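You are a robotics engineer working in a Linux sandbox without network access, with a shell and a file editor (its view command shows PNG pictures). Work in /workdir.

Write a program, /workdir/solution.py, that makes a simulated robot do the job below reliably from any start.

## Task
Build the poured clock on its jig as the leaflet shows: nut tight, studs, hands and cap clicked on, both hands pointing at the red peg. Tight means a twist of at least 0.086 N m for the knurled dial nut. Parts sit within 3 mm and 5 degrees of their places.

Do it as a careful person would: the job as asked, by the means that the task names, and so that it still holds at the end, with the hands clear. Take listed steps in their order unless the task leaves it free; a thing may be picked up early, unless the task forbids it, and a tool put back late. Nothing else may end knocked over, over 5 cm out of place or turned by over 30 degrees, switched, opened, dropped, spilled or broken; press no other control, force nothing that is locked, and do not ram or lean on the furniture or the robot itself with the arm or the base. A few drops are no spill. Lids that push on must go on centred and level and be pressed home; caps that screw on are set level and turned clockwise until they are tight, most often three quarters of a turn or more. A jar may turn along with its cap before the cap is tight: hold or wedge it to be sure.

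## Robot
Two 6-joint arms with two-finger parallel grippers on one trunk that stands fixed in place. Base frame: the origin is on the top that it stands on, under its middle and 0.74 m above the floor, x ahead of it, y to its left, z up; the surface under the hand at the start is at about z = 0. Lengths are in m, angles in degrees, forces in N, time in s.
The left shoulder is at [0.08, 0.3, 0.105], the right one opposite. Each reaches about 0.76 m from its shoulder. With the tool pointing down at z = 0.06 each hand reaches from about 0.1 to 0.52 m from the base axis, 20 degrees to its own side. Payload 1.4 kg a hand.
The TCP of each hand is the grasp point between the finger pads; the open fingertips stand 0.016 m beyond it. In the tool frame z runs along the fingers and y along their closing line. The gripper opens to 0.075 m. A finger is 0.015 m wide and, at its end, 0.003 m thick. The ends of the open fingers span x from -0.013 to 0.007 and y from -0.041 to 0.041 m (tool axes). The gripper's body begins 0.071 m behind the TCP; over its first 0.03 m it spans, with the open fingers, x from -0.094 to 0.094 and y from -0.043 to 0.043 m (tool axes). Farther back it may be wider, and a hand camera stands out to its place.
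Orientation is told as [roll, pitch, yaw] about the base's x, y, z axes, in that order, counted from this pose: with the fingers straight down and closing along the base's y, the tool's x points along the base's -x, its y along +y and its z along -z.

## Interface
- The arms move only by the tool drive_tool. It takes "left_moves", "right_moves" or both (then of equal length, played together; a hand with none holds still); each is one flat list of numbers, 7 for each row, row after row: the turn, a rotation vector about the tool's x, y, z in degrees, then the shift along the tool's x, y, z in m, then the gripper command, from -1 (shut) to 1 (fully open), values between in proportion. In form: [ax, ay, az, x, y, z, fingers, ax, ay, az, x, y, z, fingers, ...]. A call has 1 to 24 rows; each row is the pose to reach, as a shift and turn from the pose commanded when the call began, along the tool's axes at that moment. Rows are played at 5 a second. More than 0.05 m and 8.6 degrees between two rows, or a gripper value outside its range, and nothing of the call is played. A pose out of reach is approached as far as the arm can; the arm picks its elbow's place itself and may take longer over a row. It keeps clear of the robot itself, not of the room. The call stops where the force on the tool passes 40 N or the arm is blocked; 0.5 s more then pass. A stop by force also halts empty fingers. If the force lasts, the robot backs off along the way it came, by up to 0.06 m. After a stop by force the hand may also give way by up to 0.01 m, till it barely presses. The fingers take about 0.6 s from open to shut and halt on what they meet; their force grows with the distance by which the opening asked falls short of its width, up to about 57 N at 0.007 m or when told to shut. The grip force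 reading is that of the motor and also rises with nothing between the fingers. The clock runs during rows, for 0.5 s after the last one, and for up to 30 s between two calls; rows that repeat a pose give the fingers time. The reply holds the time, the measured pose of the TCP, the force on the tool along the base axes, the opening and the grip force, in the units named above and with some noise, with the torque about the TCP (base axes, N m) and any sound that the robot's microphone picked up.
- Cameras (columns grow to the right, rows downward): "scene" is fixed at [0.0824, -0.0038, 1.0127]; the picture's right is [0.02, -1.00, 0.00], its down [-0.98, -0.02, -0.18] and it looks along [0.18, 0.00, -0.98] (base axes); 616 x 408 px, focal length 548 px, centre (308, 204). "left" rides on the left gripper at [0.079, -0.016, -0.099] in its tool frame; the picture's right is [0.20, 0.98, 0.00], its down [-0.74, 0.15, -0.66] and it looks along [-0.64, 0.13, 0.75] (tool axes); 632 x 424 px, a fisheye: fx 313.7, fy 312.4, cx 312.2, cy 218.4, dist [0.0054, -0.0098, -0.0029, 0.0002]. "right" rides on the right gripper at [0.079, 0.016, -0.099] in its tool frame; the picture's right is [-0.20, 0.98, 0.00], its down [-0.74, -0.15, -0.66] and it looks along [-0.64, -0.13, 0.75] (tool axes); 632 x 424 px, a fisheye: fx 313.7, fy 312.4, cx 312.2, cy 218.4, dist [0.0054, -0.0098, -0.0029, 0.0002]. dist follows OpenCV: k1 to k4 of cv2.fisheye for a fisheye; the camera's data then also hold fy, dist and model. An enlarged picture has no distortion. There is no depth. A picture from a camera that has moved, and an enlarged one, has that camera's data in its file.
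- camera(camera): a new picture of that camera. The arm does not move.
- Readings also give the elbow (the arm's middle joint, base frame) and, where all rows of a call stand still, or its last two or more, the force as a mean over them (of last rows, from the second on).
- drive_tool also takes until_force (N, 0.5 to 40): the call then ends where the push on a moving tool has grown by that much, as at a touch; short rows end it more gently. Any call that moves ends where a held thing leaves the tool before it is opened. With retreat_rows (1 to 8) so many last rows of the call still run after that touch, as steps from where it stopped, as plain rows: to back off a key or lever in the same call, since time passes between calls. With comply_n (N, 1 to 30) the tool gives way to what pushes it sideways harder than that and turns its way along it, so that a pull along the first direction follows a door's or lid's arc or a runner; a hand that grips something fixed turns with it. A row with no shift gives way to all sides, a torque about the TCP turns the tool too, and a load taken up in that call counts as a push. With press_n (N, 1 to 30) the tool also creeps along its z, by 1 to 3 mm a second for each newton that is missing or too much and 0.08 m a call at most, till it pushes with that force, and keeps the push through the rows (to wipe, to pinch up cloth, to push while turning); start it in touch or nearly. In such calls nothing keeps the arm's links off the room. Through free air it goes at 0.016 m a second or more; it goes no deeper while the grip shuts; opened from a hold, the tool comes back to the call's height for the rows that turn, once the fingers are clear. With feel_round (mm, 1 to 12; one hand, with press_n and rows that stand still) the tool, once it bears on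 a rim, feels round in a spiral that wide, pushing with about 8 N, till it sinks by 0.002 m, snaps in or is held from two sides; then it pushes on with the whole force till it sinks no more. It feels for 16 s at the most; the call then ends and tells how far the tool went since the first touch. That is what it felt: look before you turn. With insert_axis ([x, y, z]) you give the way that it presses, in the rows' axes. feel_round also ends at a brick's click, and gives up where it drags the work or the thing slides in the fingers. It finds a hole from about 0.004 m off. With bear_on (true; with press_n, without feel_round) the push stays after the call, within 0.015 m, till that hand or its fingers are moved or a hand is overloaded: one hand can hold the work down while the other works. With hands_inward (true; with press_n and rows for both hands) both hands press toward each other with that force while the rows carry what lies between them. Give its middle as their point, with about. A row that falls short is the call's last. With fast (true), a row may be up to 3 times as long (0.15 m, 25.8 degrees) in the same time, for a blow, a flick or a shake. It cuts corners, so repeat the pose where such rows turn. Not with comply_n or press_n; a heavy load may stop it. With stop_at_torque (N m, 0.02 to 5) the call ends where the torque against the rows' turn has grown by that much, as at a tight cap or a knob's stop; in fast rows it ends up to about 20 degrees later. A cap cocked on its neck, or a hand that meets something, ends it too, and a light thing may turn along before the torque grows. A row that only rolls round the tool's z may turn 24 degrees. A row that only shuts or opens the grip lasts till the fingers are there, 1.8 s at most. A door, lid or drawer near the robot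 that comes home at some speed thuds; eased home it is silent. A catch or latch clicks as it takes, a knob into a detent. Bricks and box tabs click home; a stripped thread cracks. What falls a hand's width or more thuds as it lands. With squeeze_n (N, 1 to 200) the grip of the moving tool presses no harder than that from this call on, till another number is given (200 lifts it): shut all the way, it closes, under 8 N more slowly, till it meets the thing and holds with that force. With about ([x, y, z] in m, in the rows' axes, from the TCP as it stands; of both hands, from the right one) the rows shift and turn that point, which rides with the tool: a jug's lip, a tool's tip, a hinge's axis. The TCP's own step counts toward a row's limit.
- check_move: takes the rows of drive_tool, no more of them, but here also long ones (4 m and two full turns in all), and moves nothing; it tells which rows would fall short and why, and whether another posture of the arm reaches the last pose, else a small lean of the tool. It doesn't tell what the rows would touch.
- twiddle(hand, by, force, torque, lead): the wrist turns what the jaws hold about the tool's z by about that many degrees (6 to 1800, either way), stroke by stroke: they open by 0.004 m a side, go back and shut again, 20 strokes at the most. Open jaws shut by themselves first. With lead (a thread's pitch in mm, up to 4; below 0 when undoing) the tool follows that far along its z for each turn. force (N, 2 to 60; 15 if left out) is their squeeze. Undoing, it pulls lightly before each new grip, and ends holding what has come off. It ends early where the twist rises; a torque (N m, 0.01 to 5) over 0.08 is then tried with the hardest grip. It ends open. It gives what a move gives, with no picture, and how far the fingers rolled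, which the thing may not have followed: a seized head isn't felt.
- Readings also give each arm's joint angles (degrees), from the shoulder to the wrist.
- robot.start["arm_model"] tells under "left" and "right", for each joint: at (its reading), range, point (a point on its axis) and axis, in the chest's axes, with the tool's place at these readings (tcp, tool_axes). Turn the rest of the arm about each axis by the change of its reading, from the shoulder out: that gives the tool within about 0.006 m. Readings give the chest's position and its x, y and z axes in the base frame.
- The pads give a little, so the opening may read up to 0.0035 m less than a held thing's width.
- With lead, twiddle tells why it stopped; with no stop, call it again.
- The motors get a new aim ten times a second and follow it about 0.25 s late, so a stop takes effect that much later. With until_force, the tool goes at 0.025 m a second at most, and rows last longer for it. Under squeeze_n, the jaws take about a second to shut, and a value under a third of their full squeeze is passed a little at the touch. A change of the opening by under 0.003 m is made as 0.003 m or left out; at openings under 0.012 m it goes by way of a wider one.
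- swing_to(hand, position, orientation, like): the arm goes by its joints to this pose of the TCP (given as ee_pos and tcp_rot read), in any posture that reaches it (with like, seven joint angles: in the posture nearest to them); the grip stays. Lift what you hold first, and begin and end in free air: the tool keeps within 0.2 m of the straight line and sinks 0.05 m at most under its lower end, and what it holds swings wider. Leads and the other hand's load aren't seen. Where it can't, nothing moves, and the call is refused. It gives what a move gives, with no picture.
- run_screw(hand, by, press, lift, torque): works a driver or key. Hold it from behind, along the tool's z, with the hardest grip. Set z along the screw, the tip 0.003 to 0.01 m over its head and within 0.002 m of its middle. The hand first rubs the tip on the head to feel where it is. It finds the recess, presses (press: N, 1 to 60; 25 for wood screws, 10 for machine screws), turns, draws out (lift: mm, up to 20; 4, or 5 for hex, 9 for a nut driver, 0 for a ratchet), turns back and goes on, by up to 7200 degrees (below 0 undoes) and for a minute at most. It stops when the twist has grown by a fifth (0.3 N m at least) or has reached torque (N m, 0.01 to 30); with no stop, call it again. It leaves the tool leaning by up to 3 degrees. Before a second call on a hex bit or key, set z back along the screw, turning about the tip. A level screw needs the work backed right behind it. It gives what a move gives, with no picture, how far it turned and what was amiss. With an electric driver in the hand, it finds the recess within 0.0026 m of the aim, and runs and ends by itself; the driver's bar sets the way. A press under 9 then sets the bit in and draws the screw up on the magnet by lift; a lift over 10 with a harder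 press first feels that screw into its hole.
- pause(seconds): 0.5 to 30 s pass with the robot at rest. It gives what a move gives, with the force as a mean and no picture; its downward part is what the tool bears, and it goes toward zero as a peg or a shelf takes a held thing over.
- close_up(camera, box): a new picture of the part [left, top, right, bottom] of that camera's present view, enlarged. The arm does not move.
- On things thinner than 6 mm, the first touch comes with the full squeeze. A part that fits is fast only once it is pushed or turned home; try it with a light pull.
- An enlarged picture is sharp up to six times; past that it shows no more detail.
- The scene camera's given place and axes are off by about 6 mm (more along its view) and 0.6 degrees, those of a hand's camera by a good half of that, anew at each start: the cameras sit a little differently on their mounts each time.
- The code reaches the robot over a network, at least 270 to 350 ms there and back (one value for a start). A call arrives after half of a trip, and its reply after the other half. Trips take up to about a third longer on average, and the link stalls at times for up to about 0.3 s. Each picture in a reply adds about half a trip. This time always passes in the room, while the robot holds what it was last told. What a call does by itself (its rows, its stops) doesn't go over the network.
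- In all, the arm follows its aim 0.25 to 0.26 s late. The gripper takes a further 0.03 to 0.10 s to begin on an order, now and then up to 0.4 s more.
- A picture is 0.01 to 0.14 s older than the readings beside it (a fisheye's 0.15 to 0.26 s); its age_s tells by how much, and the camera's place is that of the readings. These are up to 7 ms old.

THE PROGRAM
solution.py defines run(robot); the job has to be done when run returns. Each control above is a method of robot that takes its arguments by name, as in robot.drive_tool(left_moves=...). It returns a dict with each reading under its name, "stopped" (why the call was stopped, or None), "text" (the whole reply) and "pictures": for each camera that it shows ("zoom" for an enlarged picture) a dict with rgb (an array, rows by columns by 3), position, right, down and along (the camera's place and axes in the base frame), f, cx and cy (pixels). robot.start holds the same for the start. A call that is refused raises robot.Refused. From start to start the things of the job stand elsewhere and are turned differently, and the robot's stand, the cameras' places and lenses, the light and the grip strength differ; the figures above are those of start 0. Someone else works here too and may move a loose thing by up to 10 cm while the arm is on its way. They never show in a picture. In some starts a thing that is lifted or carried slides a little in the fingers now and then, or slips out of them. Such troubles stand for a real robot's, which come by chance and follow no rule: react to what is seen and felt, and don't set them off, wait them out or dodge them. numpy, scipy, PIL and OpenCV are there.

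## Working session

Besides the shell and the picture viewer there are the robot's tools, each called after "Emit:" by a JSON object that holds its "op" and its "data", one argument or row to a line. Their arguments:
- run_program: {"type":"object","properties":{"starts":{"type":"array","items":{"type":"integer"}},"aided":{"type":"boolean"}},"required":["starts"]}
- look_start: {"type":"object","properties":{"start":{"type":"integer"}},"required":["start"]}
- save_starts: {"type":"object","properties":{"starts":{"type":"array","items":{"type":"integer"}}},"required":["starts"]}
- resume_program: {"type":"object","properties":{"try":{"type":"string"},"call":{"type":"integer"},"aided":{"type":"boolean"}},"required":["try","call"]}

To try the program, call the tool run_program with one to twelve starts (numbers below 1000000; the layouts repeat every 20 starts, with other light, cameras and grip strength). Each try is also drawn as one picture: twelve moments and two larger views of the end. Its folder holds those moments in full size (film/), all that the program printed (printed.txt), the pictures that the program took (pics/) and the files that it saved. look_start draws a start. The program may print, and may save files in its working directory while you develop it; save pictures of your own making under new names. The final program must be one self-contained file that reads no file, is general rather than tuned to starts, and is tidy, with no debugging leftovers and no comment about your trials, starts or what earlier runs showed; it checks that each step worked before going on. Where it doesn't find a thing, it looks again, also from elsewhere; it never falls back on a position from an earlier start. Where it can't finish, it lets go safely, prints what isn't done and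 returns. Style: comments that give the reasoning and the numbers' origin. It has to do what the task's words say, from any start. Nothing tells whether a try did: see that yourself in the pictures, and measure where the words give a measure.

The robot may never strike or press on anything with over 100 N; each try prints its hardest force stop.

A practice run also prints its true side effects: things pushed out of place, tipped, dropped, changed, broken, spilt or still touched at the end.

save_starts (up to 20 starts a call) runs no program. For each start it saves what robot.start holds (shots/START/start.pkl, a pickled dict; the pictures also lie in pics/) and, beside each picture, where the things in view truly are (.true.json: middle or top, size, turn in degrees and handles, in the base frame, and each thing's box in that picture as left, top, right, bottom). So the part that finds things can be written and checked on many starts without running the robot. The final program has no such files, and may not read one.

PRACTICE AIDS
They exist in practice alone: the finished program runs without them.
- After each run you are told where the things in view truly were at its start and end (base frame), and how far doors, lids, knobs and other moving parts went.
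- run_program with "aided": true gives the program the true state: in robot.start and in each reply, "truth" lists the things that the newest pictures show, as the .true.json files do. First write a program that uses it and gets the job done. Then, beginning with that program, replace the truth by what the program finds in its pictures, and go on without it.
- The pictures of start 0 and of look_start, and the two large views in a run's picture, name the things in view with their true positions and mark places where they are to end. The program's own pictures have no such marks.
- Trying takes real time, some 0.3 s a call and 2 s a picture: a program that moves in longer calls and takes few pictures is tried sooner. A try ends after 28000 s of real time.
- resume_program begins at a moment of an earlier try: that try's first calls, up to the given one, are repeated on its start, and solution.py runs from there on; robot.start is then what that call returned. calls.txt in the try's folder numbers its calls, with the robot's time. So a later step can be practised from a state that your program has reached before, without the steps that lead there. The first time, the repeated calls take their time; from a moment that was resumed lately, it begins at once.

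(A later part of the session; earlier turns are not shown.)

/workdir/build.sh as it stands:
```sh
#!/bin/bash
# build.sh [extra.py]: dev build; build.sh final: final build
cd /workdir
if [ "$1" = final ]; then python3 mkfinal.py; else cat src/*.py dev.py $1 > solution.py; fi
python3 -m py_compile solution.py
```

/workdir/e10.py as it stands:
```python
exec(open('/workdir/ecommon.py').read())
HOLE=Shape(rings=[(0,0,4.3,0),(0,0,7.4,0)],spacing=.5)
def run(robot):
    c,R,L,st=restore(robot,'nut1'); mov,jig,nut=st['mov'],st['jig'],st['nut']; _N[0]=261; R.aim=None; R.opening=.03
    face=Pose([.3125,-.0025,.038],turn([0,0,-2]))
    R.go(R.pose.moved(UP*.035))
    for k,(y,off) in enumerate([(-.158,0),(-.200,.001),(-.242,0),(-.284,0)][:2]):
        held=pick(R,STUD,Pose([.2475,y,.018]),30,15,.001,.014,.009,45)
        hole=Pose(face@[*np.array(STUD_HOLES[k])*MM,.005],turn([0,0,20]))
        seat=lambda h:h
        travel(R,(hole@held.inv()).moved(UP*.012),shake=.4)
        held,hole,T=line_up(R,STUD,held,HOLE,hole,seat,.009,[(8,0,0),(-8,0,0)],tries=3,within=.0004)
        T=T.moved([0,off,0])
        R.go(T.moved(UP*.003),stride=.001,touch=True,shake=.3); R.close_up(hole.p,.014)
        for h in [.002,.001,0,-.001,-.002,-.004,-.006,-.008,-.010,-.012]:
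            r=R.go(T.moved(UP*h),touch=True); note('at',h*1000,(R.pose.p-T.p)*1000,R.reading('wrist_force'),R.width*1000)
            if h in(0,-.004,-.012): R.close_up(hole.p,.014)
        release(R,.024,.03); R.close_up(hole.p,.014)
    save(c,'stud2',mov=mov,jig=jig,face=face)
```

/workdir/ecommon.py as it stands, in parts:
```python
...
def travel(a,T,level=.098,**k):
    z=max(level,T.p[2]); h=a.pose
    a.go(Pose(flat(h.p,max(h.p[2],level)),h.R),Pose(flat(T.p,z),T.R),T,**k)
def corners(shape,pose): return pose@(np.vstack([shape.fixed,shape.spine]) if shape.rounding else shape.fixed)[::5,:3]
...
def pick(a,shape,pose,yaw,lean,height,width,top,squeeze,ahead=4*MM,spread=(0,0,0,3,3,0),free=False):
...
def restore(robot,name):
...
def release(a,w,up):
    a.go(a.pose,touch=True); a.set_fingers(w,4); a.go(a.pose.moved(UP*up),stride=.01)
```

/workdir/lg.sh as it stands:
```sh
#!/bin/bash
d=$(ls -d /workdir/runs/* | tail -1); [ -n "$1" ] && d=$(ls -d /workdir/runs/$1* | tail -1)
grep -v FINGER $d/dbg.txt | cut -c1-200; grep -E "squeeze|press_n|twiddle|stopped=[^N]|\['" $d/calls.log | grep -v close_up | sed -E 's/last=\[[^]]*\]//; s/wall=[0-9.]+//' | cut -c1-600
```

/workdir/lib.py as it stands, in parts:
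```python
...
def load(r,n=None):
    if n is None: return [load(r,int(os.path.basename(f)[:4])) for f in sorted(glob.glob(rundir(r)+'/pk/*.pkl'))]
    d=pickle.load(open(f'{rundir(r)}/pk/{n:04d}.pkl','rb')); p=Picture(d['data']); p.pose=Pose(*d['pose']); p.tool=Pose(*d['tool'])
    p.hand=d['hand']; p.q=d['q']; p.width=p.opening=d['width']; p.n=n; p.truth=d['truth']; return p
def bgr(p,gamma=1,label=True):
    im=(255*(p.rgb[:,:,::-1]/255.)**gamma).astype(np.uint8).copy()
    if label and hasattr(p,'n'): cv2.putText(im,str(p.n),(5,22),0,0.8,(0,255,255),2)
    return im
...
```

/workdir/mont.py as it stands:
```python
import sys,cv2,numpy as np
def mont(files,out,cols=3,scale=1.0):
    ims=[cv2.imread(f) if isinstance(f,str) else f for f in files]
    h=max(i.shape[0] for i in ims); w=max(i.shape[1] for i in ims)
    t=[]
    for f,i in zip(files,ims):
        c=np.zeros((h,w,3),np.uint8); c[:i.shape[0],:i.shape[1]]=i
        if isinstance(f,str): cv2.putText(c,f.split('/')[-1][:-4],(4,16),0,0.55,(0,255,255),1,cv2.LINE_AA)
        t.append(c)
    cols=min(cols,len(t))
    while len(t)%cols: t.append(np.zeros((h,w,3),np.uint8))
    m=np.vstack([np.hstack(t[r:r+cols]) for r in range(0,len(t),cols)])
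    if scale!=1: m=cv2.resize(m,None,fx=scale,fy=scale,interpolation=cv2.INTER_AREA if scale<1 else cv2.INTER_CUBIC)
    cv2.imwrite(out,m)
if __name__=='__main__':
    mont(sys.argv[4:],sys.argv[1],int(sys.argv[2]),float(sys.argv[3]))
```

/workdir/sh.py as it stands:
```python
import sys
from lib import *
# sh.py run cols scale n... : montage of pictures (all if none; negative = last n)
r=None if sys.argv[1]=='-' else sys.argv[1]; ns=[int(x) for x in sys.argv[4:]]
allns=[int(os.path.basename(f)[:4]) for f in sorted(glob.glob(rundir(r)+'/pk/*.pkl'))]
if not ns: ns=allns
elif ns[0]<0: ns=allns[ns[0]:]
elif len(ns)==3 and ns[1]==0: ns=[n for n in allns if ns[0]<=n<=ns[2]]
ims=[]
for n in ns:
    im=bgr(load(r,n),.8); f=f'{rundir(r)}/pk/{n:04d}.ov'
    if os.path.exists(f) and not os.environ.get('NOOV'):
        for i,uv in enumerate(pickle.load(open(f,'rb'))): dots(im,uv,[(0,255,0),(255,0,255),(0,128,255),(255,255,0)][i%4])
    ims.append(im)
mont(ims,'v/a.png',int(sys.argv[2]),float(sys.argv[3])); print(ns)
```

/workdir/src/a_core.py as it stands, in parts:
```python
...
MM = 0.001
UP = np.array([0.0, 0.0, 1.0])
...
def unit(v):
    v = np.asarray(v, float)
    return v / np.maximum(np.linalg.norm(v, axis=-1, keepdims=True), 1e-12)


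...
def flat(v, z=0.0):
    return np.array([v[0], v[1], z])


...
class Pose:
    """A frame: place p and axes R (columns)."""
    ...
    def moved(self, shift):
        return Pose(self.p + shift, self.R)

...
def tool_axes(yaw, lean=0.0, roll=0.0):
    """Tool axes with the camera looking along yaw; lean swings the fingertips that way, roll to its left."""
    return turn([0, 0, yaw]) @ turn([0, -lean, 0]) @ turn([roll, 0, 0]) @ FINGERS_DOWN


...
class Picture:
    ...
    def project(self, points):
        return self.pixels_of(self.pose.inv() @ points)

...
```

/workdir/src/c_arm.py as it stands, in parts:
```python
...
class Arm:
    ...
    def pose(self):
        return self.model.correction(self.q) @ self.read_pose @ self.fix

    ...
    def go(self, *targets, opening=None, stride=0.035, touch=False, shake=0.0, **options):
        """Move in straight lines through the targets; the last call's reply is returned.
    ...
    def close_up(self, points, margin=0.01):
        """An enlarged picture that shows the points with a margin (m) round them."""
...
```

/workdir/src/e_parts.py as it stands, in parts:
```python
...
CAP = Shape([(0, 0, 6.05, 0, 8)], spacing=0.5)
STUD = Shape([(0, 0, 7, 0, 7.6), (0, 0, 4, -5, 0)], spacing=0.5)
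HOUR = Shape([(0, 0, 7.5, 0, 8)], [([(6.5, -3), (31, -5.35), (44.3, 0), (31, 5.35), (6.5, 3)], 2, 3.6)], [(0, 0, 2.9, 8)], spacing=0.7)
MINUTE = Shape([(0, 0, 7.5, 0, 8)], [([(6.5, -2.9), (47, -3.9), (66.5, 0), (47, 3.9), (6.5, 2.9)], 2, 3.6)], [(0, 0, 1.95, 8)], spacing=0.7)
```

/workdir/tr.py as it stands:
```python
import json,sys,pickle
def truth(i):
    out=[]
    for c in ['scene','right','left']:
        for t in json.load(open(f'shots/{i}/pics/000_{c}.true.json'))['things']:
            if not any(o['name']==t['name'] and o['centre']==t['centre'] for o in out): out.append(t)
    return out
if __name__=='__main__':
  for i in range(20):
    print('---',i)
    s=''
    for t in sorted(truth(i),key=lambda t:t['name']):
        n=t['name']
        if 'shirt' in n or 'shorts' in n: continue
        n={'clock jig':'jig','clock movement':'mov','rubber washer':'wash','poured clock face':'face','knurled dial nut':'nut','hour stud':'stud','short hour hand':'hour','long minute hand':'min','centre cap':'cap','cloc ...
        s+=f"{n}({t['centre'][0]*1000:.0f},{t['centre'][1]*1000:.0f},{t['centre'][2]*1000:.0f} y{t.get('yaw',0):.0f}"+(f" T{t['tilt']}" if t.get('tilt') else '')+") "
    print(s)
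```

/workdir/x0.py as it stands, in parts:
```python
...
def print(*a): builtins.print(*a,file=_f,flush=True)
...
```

View /workdir/v/a.png

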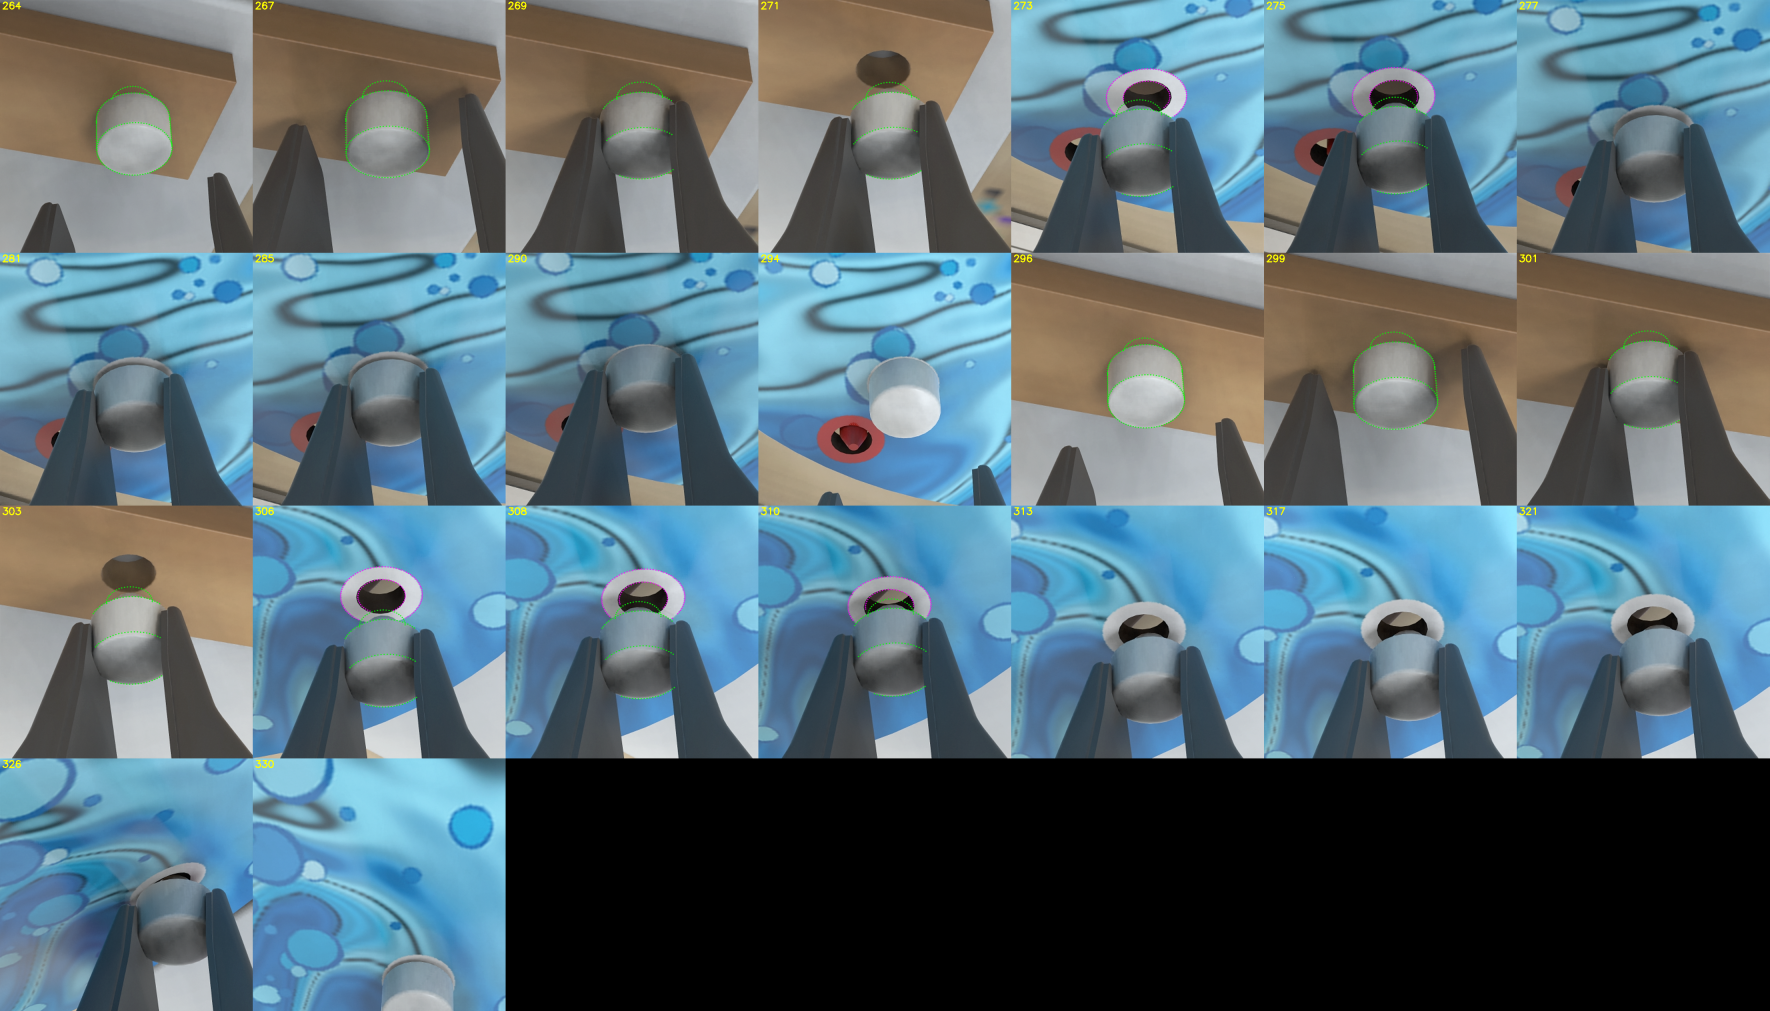

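```bash
cd /workdir
python3 tr.py | sed -n '1,2p;15,16p;23,24p' ; python3 - <<'EOF'
import json
for t in json.load(open('/workdir/shots/7/pics/000_scene.true.json'))['things']:
    if 'stud' in t['name'] or 'cap' in t['name']: print(t)
for t in json.load(open('/workdir/shots/3/pics/000_scene.true.json'))['things']:
    if 'cap' in t['name'] or 'hand' in t['name']: print(t)
EOF
NOOV=1 python3 sh.py - 3 1 271 294 313
```

```text
--- 0
cap(346,-339,14 y39) fb(302,239,16 y-92) jig(312,-3,23 y-90) mov(385,-183,36 y-146) pb(328,-249,11 y-89) stud(247,-156,20 y-89) stud(247,-198,20 y-89) stud(248,-240,20 y-89) stud(275,-307,16 y-120 T92) nut(255,-336,13 y-89) min(379,-303,20 y-89) face(302,239,34 y-92) wash(308,-250,18 y-89) hour(392,-248,20 y-89) 
--- 7
cap(290,-418,14 y76) fb(331,251,16 y-105) jig(273,-54,23 y-108) mov(338,-199,36 y5) pb(327,-303,11 y-90) stud(247,-208,20 y-90) stud(162,-245,7 y161 T180) stud(247,-292,20 y-90) stud(150,-321,7 y89 T92) nut(252,-388,13 y-90) min(377,-358,20 y-90) face(331,251,34 y-105) wash(307,-303,18 y-90) hour(391,-303,20 y-90) 
--- 11
cap(328,-326,14 y-140) fb(332,333,16 y-86) jig(312,47,23 y-90) mov(373,-124,36 y-96) pb(334,-203,11 y-96) stud(304,-125,16 y174) stud(260,-142,20 y-96) stud(298,-176,16 y-88 T180) stud(227,-242,16 y-8) nut(261,-299,13 y21) min(378,-263,20 y-96) face(332,333,34 y-86) wash(314,-201,18 y-96) hour(398,-210,20 y-96) 
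{'name': 'hour stud', 'centre': [0.247, -0.208, 0.02], 'size': [0.014, 0.014, 0.014], 'yaw': -90.0, 'tilt': 0, 'foot_top_z': [0.013, 0.027], 'box': [326, 278, 336, 288]}
{'name': 'hour stud', 'centre': [0.162, -0.245, 0.007], 'size': [0.014, 0.014, 0.014], 'yaw': 161.0, 'tilt': 180, 'foot_top_z': [0.0, 0.014], 'box': [278, 311, 289, 324]}
{'name': 'hour stud', 'centre': [0.247, -0.292, 0.02], 'size': [0.014, 0.014, 0.014], 'yaw': -90.0, 'tilt': 0, 'foot_top_z': [0.013, 0.027], 'box': [353, 307, 365, 318]}
{'name': 'hour stud', 'centre': [0.15, -0.321, 0.007], 'size': [0.014, 0.014, 0.014], 'yaw': 89.0, 'tilt': 92, 'foot_top_z': [-0.001, 0.015], 'box': [291, 345, 304, 359]}
{'name': 'centre cap', 'centre': [0.29, -0.418, 0.014], 'size': [0.012, 0.012, 0.01], 'yaw': 76.0, 'tilt': 0, 'foot_top_z': [0.009, 0.019], 'box': [440, 360, 452, 373]}
{'name': 'short hour hand', 'centre': [0.391, -0.253, 0.02], 'size': [0.015, 0.054, 0.008], 'yaw': -90.0, 'tilt': 0, 'foot_top_z': [0.016, 0.024], 'box': [318, 98, 335, 111]}
{'name': 'long minute hand', 'centre': [0.377, -0.308, 0.02], 'size': [0.015, 0.076, 0.008], 'yaw': -90.0, 'tilt': 0, 'foot_top_z': [0.016, 0.024], 'box': [333, 84, 356, 102]}
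{'name': 'centre cap', 'centre': [0.318, -0.417, 0.006], 'size': [0.012, 0.012, 0.01], 'yaw': 6.0, 'tilt': 88, 'foot_top_z': [-0.002, 0.015]}
[271, 294, 313]
```

View /workdir/v/a.png

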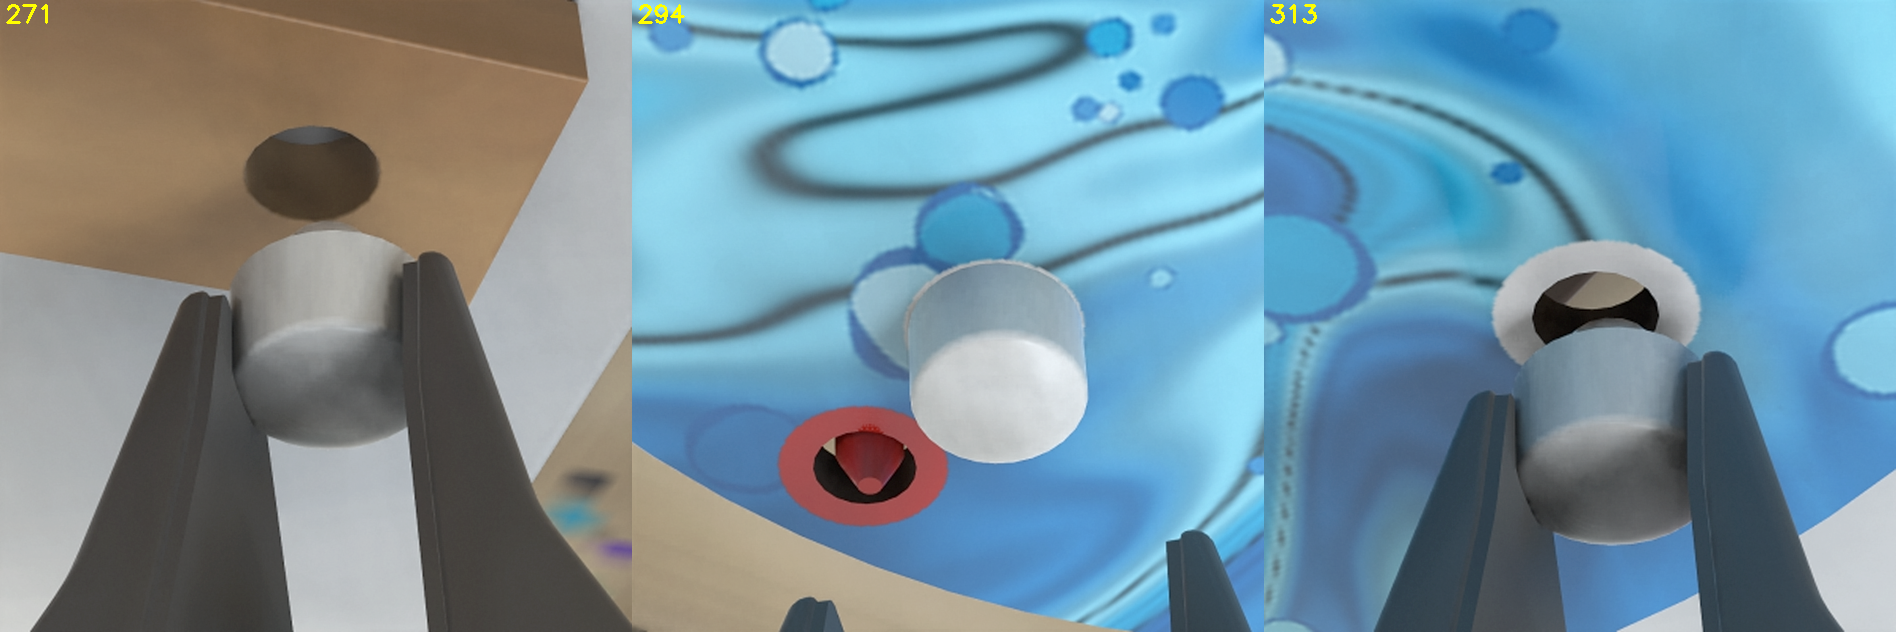

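```bash
cd /workdir && cat > e11.py <<'EOF'
exec(open('/workdir/ecommon.py').read())
def run(robot):
    c,R,L,st=restore(robot,'nut1'); mov,jig,nut=st['mov'],st['jig'],st['nut']; _N[0]=261; R.aim=None; R.opening=.03
    R.go(R.pose.moved(UP*.035),Pose([.28,-.2,.11],tool_axes(20,15)))
    travel(L,Pose([.33,.06,.075],tool_axes(-60,40)),level=.11); L.close_up(mov@[0,0,.04],.02)
    travel(L,Pose([.30,.0,.105],tool_axes(-80,40)),level=.11)
    for shape,P,yaw,w,h in [(STUD,Pose([.2475,-.158,.018]),30,.014,.005),(CAP,Pose([.291,-.302,.009]),30,.012,.005),(HOUR,Pose([.372,-.253,.016]),0,.015,.004),(MINUTE,Pose([.348,-.308,.016]),0,.015,.004)]:
        held=pick(R,shape,P,yaw,15,h,w,.009,45,spread=(0,0,3,3,3,0)); back=R.pose
        for y,z in [(80,.128),(20,.128),(80,.19)]:
            travel(R,Pose([.32,-.11,z+.012],tool_axes(y,15))); L.close_up(corners(shape,R.pose@held),.008)
        travel(R,back); R.go(back.moved(-UP*.011),stride=.002,touch=True); release(R,w+.01,.03)
EOF
./build.sh e11.py
```

```text
(no output)
```

Emit:
{"op": "resume_program", "data": {
  "try": "018_start6",
  "call": 261
}}

```text
start 6: the program ran to its end; ended at 735 s after 84 calls; force stops 0; side effects: none; picture: runs/020_start6/film.png
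truly, at the start (base frame, m): clock jig middle [0.312, -0.003, 0.023], turned -90.0 degrees; clock movement middle [0.369, -0.418, 0.027], turned -15.0 degrees; rubber washer middle [0.307, -0.253, 0.018], turned -90.0 degrees; poured clock face middle [0.308, 0.227, 0.034], turned -99.0 degrees; knurled dial nut middle [0.252, -0.338, 0.013], turned -90.0 degrees; hour stud middle [0.247, -0.158, 0.02], turned -90.0 degrees; hour stud middle [0.247, -0.2, 0.02], turned -90.0 degrees; hour stud middle [0.247, -0.242, 0.02], turned -90.0 degrees; hour stud middle [0.247, -0.284, 0.02], turned -90.0 degrees; short hour hand middle [0.391, -0.253, 0.02], turned -90.0 degrees; long minute hand middle [0.377, -0.308, 0.02], turned -90.0 degrees; centre cap middle [0.291, -0.302, 0.014], turned 52.0 degrees; clock parts board middle [0.327, -0.253, 0.011], turned -90.0 degrees; clock face board middle [0.308, 0.227, 0.016], turned -99.0 degrees; purple t-shirt middle [0.568, 0.397, 0.035], its own corners (two of the hem, then the upper outer ends) [[0.649, 0.392, 0.002], [0.573, 0.374, 0.001], [0.552, 0.495, 0.001], [0.629, 0.324, 0.003]], the middle of its top edge [0.476, 0.45, 0.002], 17% lying open; pair of blue shorts middle [0.583, -0.434, 0.034], its own corners (two of the hem, then the upper outer ends) [[0.629, -0.444, 0.001], [0.62, -0.315, 0.001], [0.516, -0.316, 0.006], [0.49, -0.464, 0.002]], the middle of its top edge [0.563, -0.358, 0.001], 18% lying open
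truly, at the end (base frame, m): clock jig middle [0.312, -0.003, 0.023], turned -90.0 degrees; clock movement middle [0.312, -0.003, 0.045], turned -2.0 degrees; poured clock face middle [0.313, -0.002, 0.04], turned -92.0 degrees; knurled dial nut middle [0.312, -0.003, 0.047], turned -96.0 degrees; hour stud middle [0.246, -0.157, 0.02], turned -90.0 degrees; hour stud middle [0.247, -0.2, 0.02], turned -90.0 degrees; hour stud middle [0.247, -0.242, 0.02], turned -90.0 degrees; hour stud middle [0.247, -0.284, 0.02], turned -90.0 degrees; short hour hand middle [0.392, -0.253, 0.02], turned -91.0 degrees; long minute hand middle [0.377, -0.298, 0.018], turned 175.0 degrees; centre cap middle [0.29, -0.302, 0.014], turned 53.0 degrees; clock parts board middle [0.327, -0.253, 0.011], turned -90.0 degrees; clock face board middle [0.308, 0.227, 0.016], turned -99.0 degrees; clock leaflet middle [0.566, 0.002, 0.133], turned -85.0 degrees; pair of blue shorts middle [0.583, -0.434, 0.034], its own corners (two of the hem, then the upper outer ends) [[0.629, -0.444, 0.001], [0.62, -0.315, 0.001], [0.516, -0.316, 0.006], [0.49, -0.464, 0.002]], the middle of its top edge [0.563, -0.358, 0.001], 18% lying open
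```

```bash
cd /workdir && ./lg.sh | grep -v squeeze | grep -v fit; python3 - <<'EOF'
from lib import *
P=[p for p in load(None) if p.hand=='left']; print([p.n for p in P])
mont([bgr(p,.7) for p in P],'v/a.png',5,.6)
EOF
```

```text
[269] miss [-0.94  0.42 -0.6 ]
[272] held [ 3.14 -0.59 21.15]
[274] held [ 2.72 -0.41 21.37]
[289] miss [-0.59 -0.22 -0.39]
[292] held [ 2.48 -0.78 21.  ]
[294] held [ 2.49 -0.83 21.  ]
[309] miss [-0.51 -0.38 -0.02]
[312] held [ 1.72 -0.23 21.02]
[314] held [ 1.8  -0.14 21.08]
[329] miss [-0.57  0.2   0.02]
[332] held [ 1.92 -0.24 21.27]
[334] held [ 1.46 -0.08 21.36]
[264, 276, 278, 280, 296, 298, 300, 316, 318, 320, 336, 338, 340]
```

View /workdir/v/a.png

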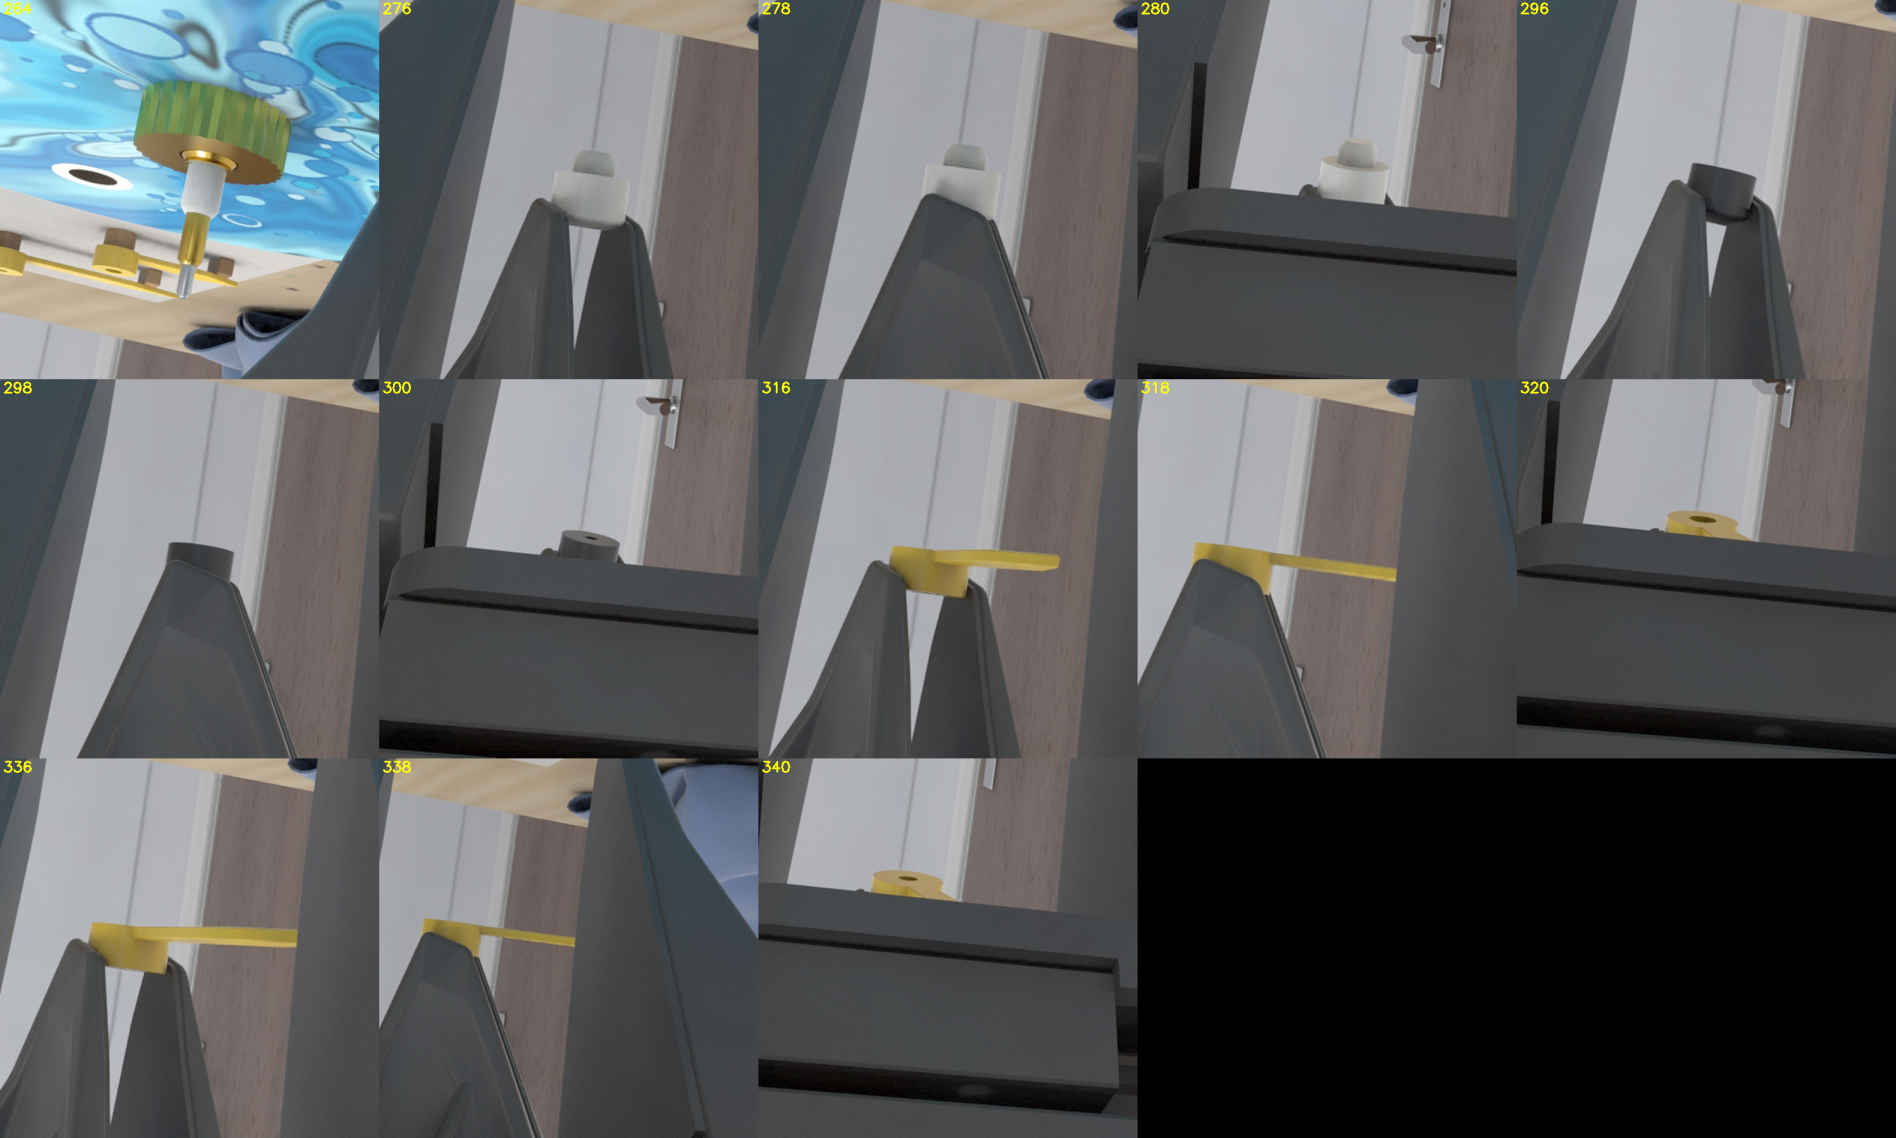

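```bash
cd /workdir && cat > t7.py <<'EOF'
from lib import *
def rect(p,c,half=(12,12),ppm=25,z0=0):
    u=unit(np.cross(flat(c-p.pose.p),UP)); w,h=int(2*half[0]*ppm),int(2*half[1]*ppm)
    X,Y=np.meshgrid((np.arange(w)/ppm-half[0])*MM,(half[1]-np.arange(h)/ppm)*MM)
    im=cv2.remap(bgr(p,.8,False),p.project(c+X[...,None]*u+Y[...,None]*UP).astype(np.float32),None,cv2.INTER_CUBIC)
    for i in range(0,w,ppm):
        for j in range(0,h,ppm): cv2.circle(im,(i,j),2 if (i//ppm-half[0])%5==0 and (j//ppm-half[1])%5==0 else 1,(0,0,255),-1)
    return im
ims=[]
for n,held in [(276,[2.72,-.41,21.37]),(296,[2.49,-.83,21]),(316,[1.8,-.14,21.08]),(336,[1.46,-.08,21.36])]:
    p=load(20,n); T=Pose([.32,-.11,.14],tool_axes(80,15)); c=T@(np.array(held)*MM); print(p.pose.p*1000,c*1000); ims.append(rect(p,c+UP*.003))
p=load(20,264); print(p.pose.p*1000)
ims.append(rect(p,np.array([.3125,-.0025,.063])));ims.append(rect(p,np.array([.3125,-.0025,.048])))
mont(ims,'v/a.png',3,1)
EOF
python3 t7.py
```

```text
[265.78 122.58 131.1 ] [ 320.91 -107.21  118.65]
[265.79 122.59 130.9 ] [ 321.34 -107.16  119.07]
[265.69 122.6  130.61] [ 320.78 -106.36  119.17]
[265.59 122.69 130.61] [ 320.79 -105.96  118.99]
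[254.91 164.14 102.45]
```

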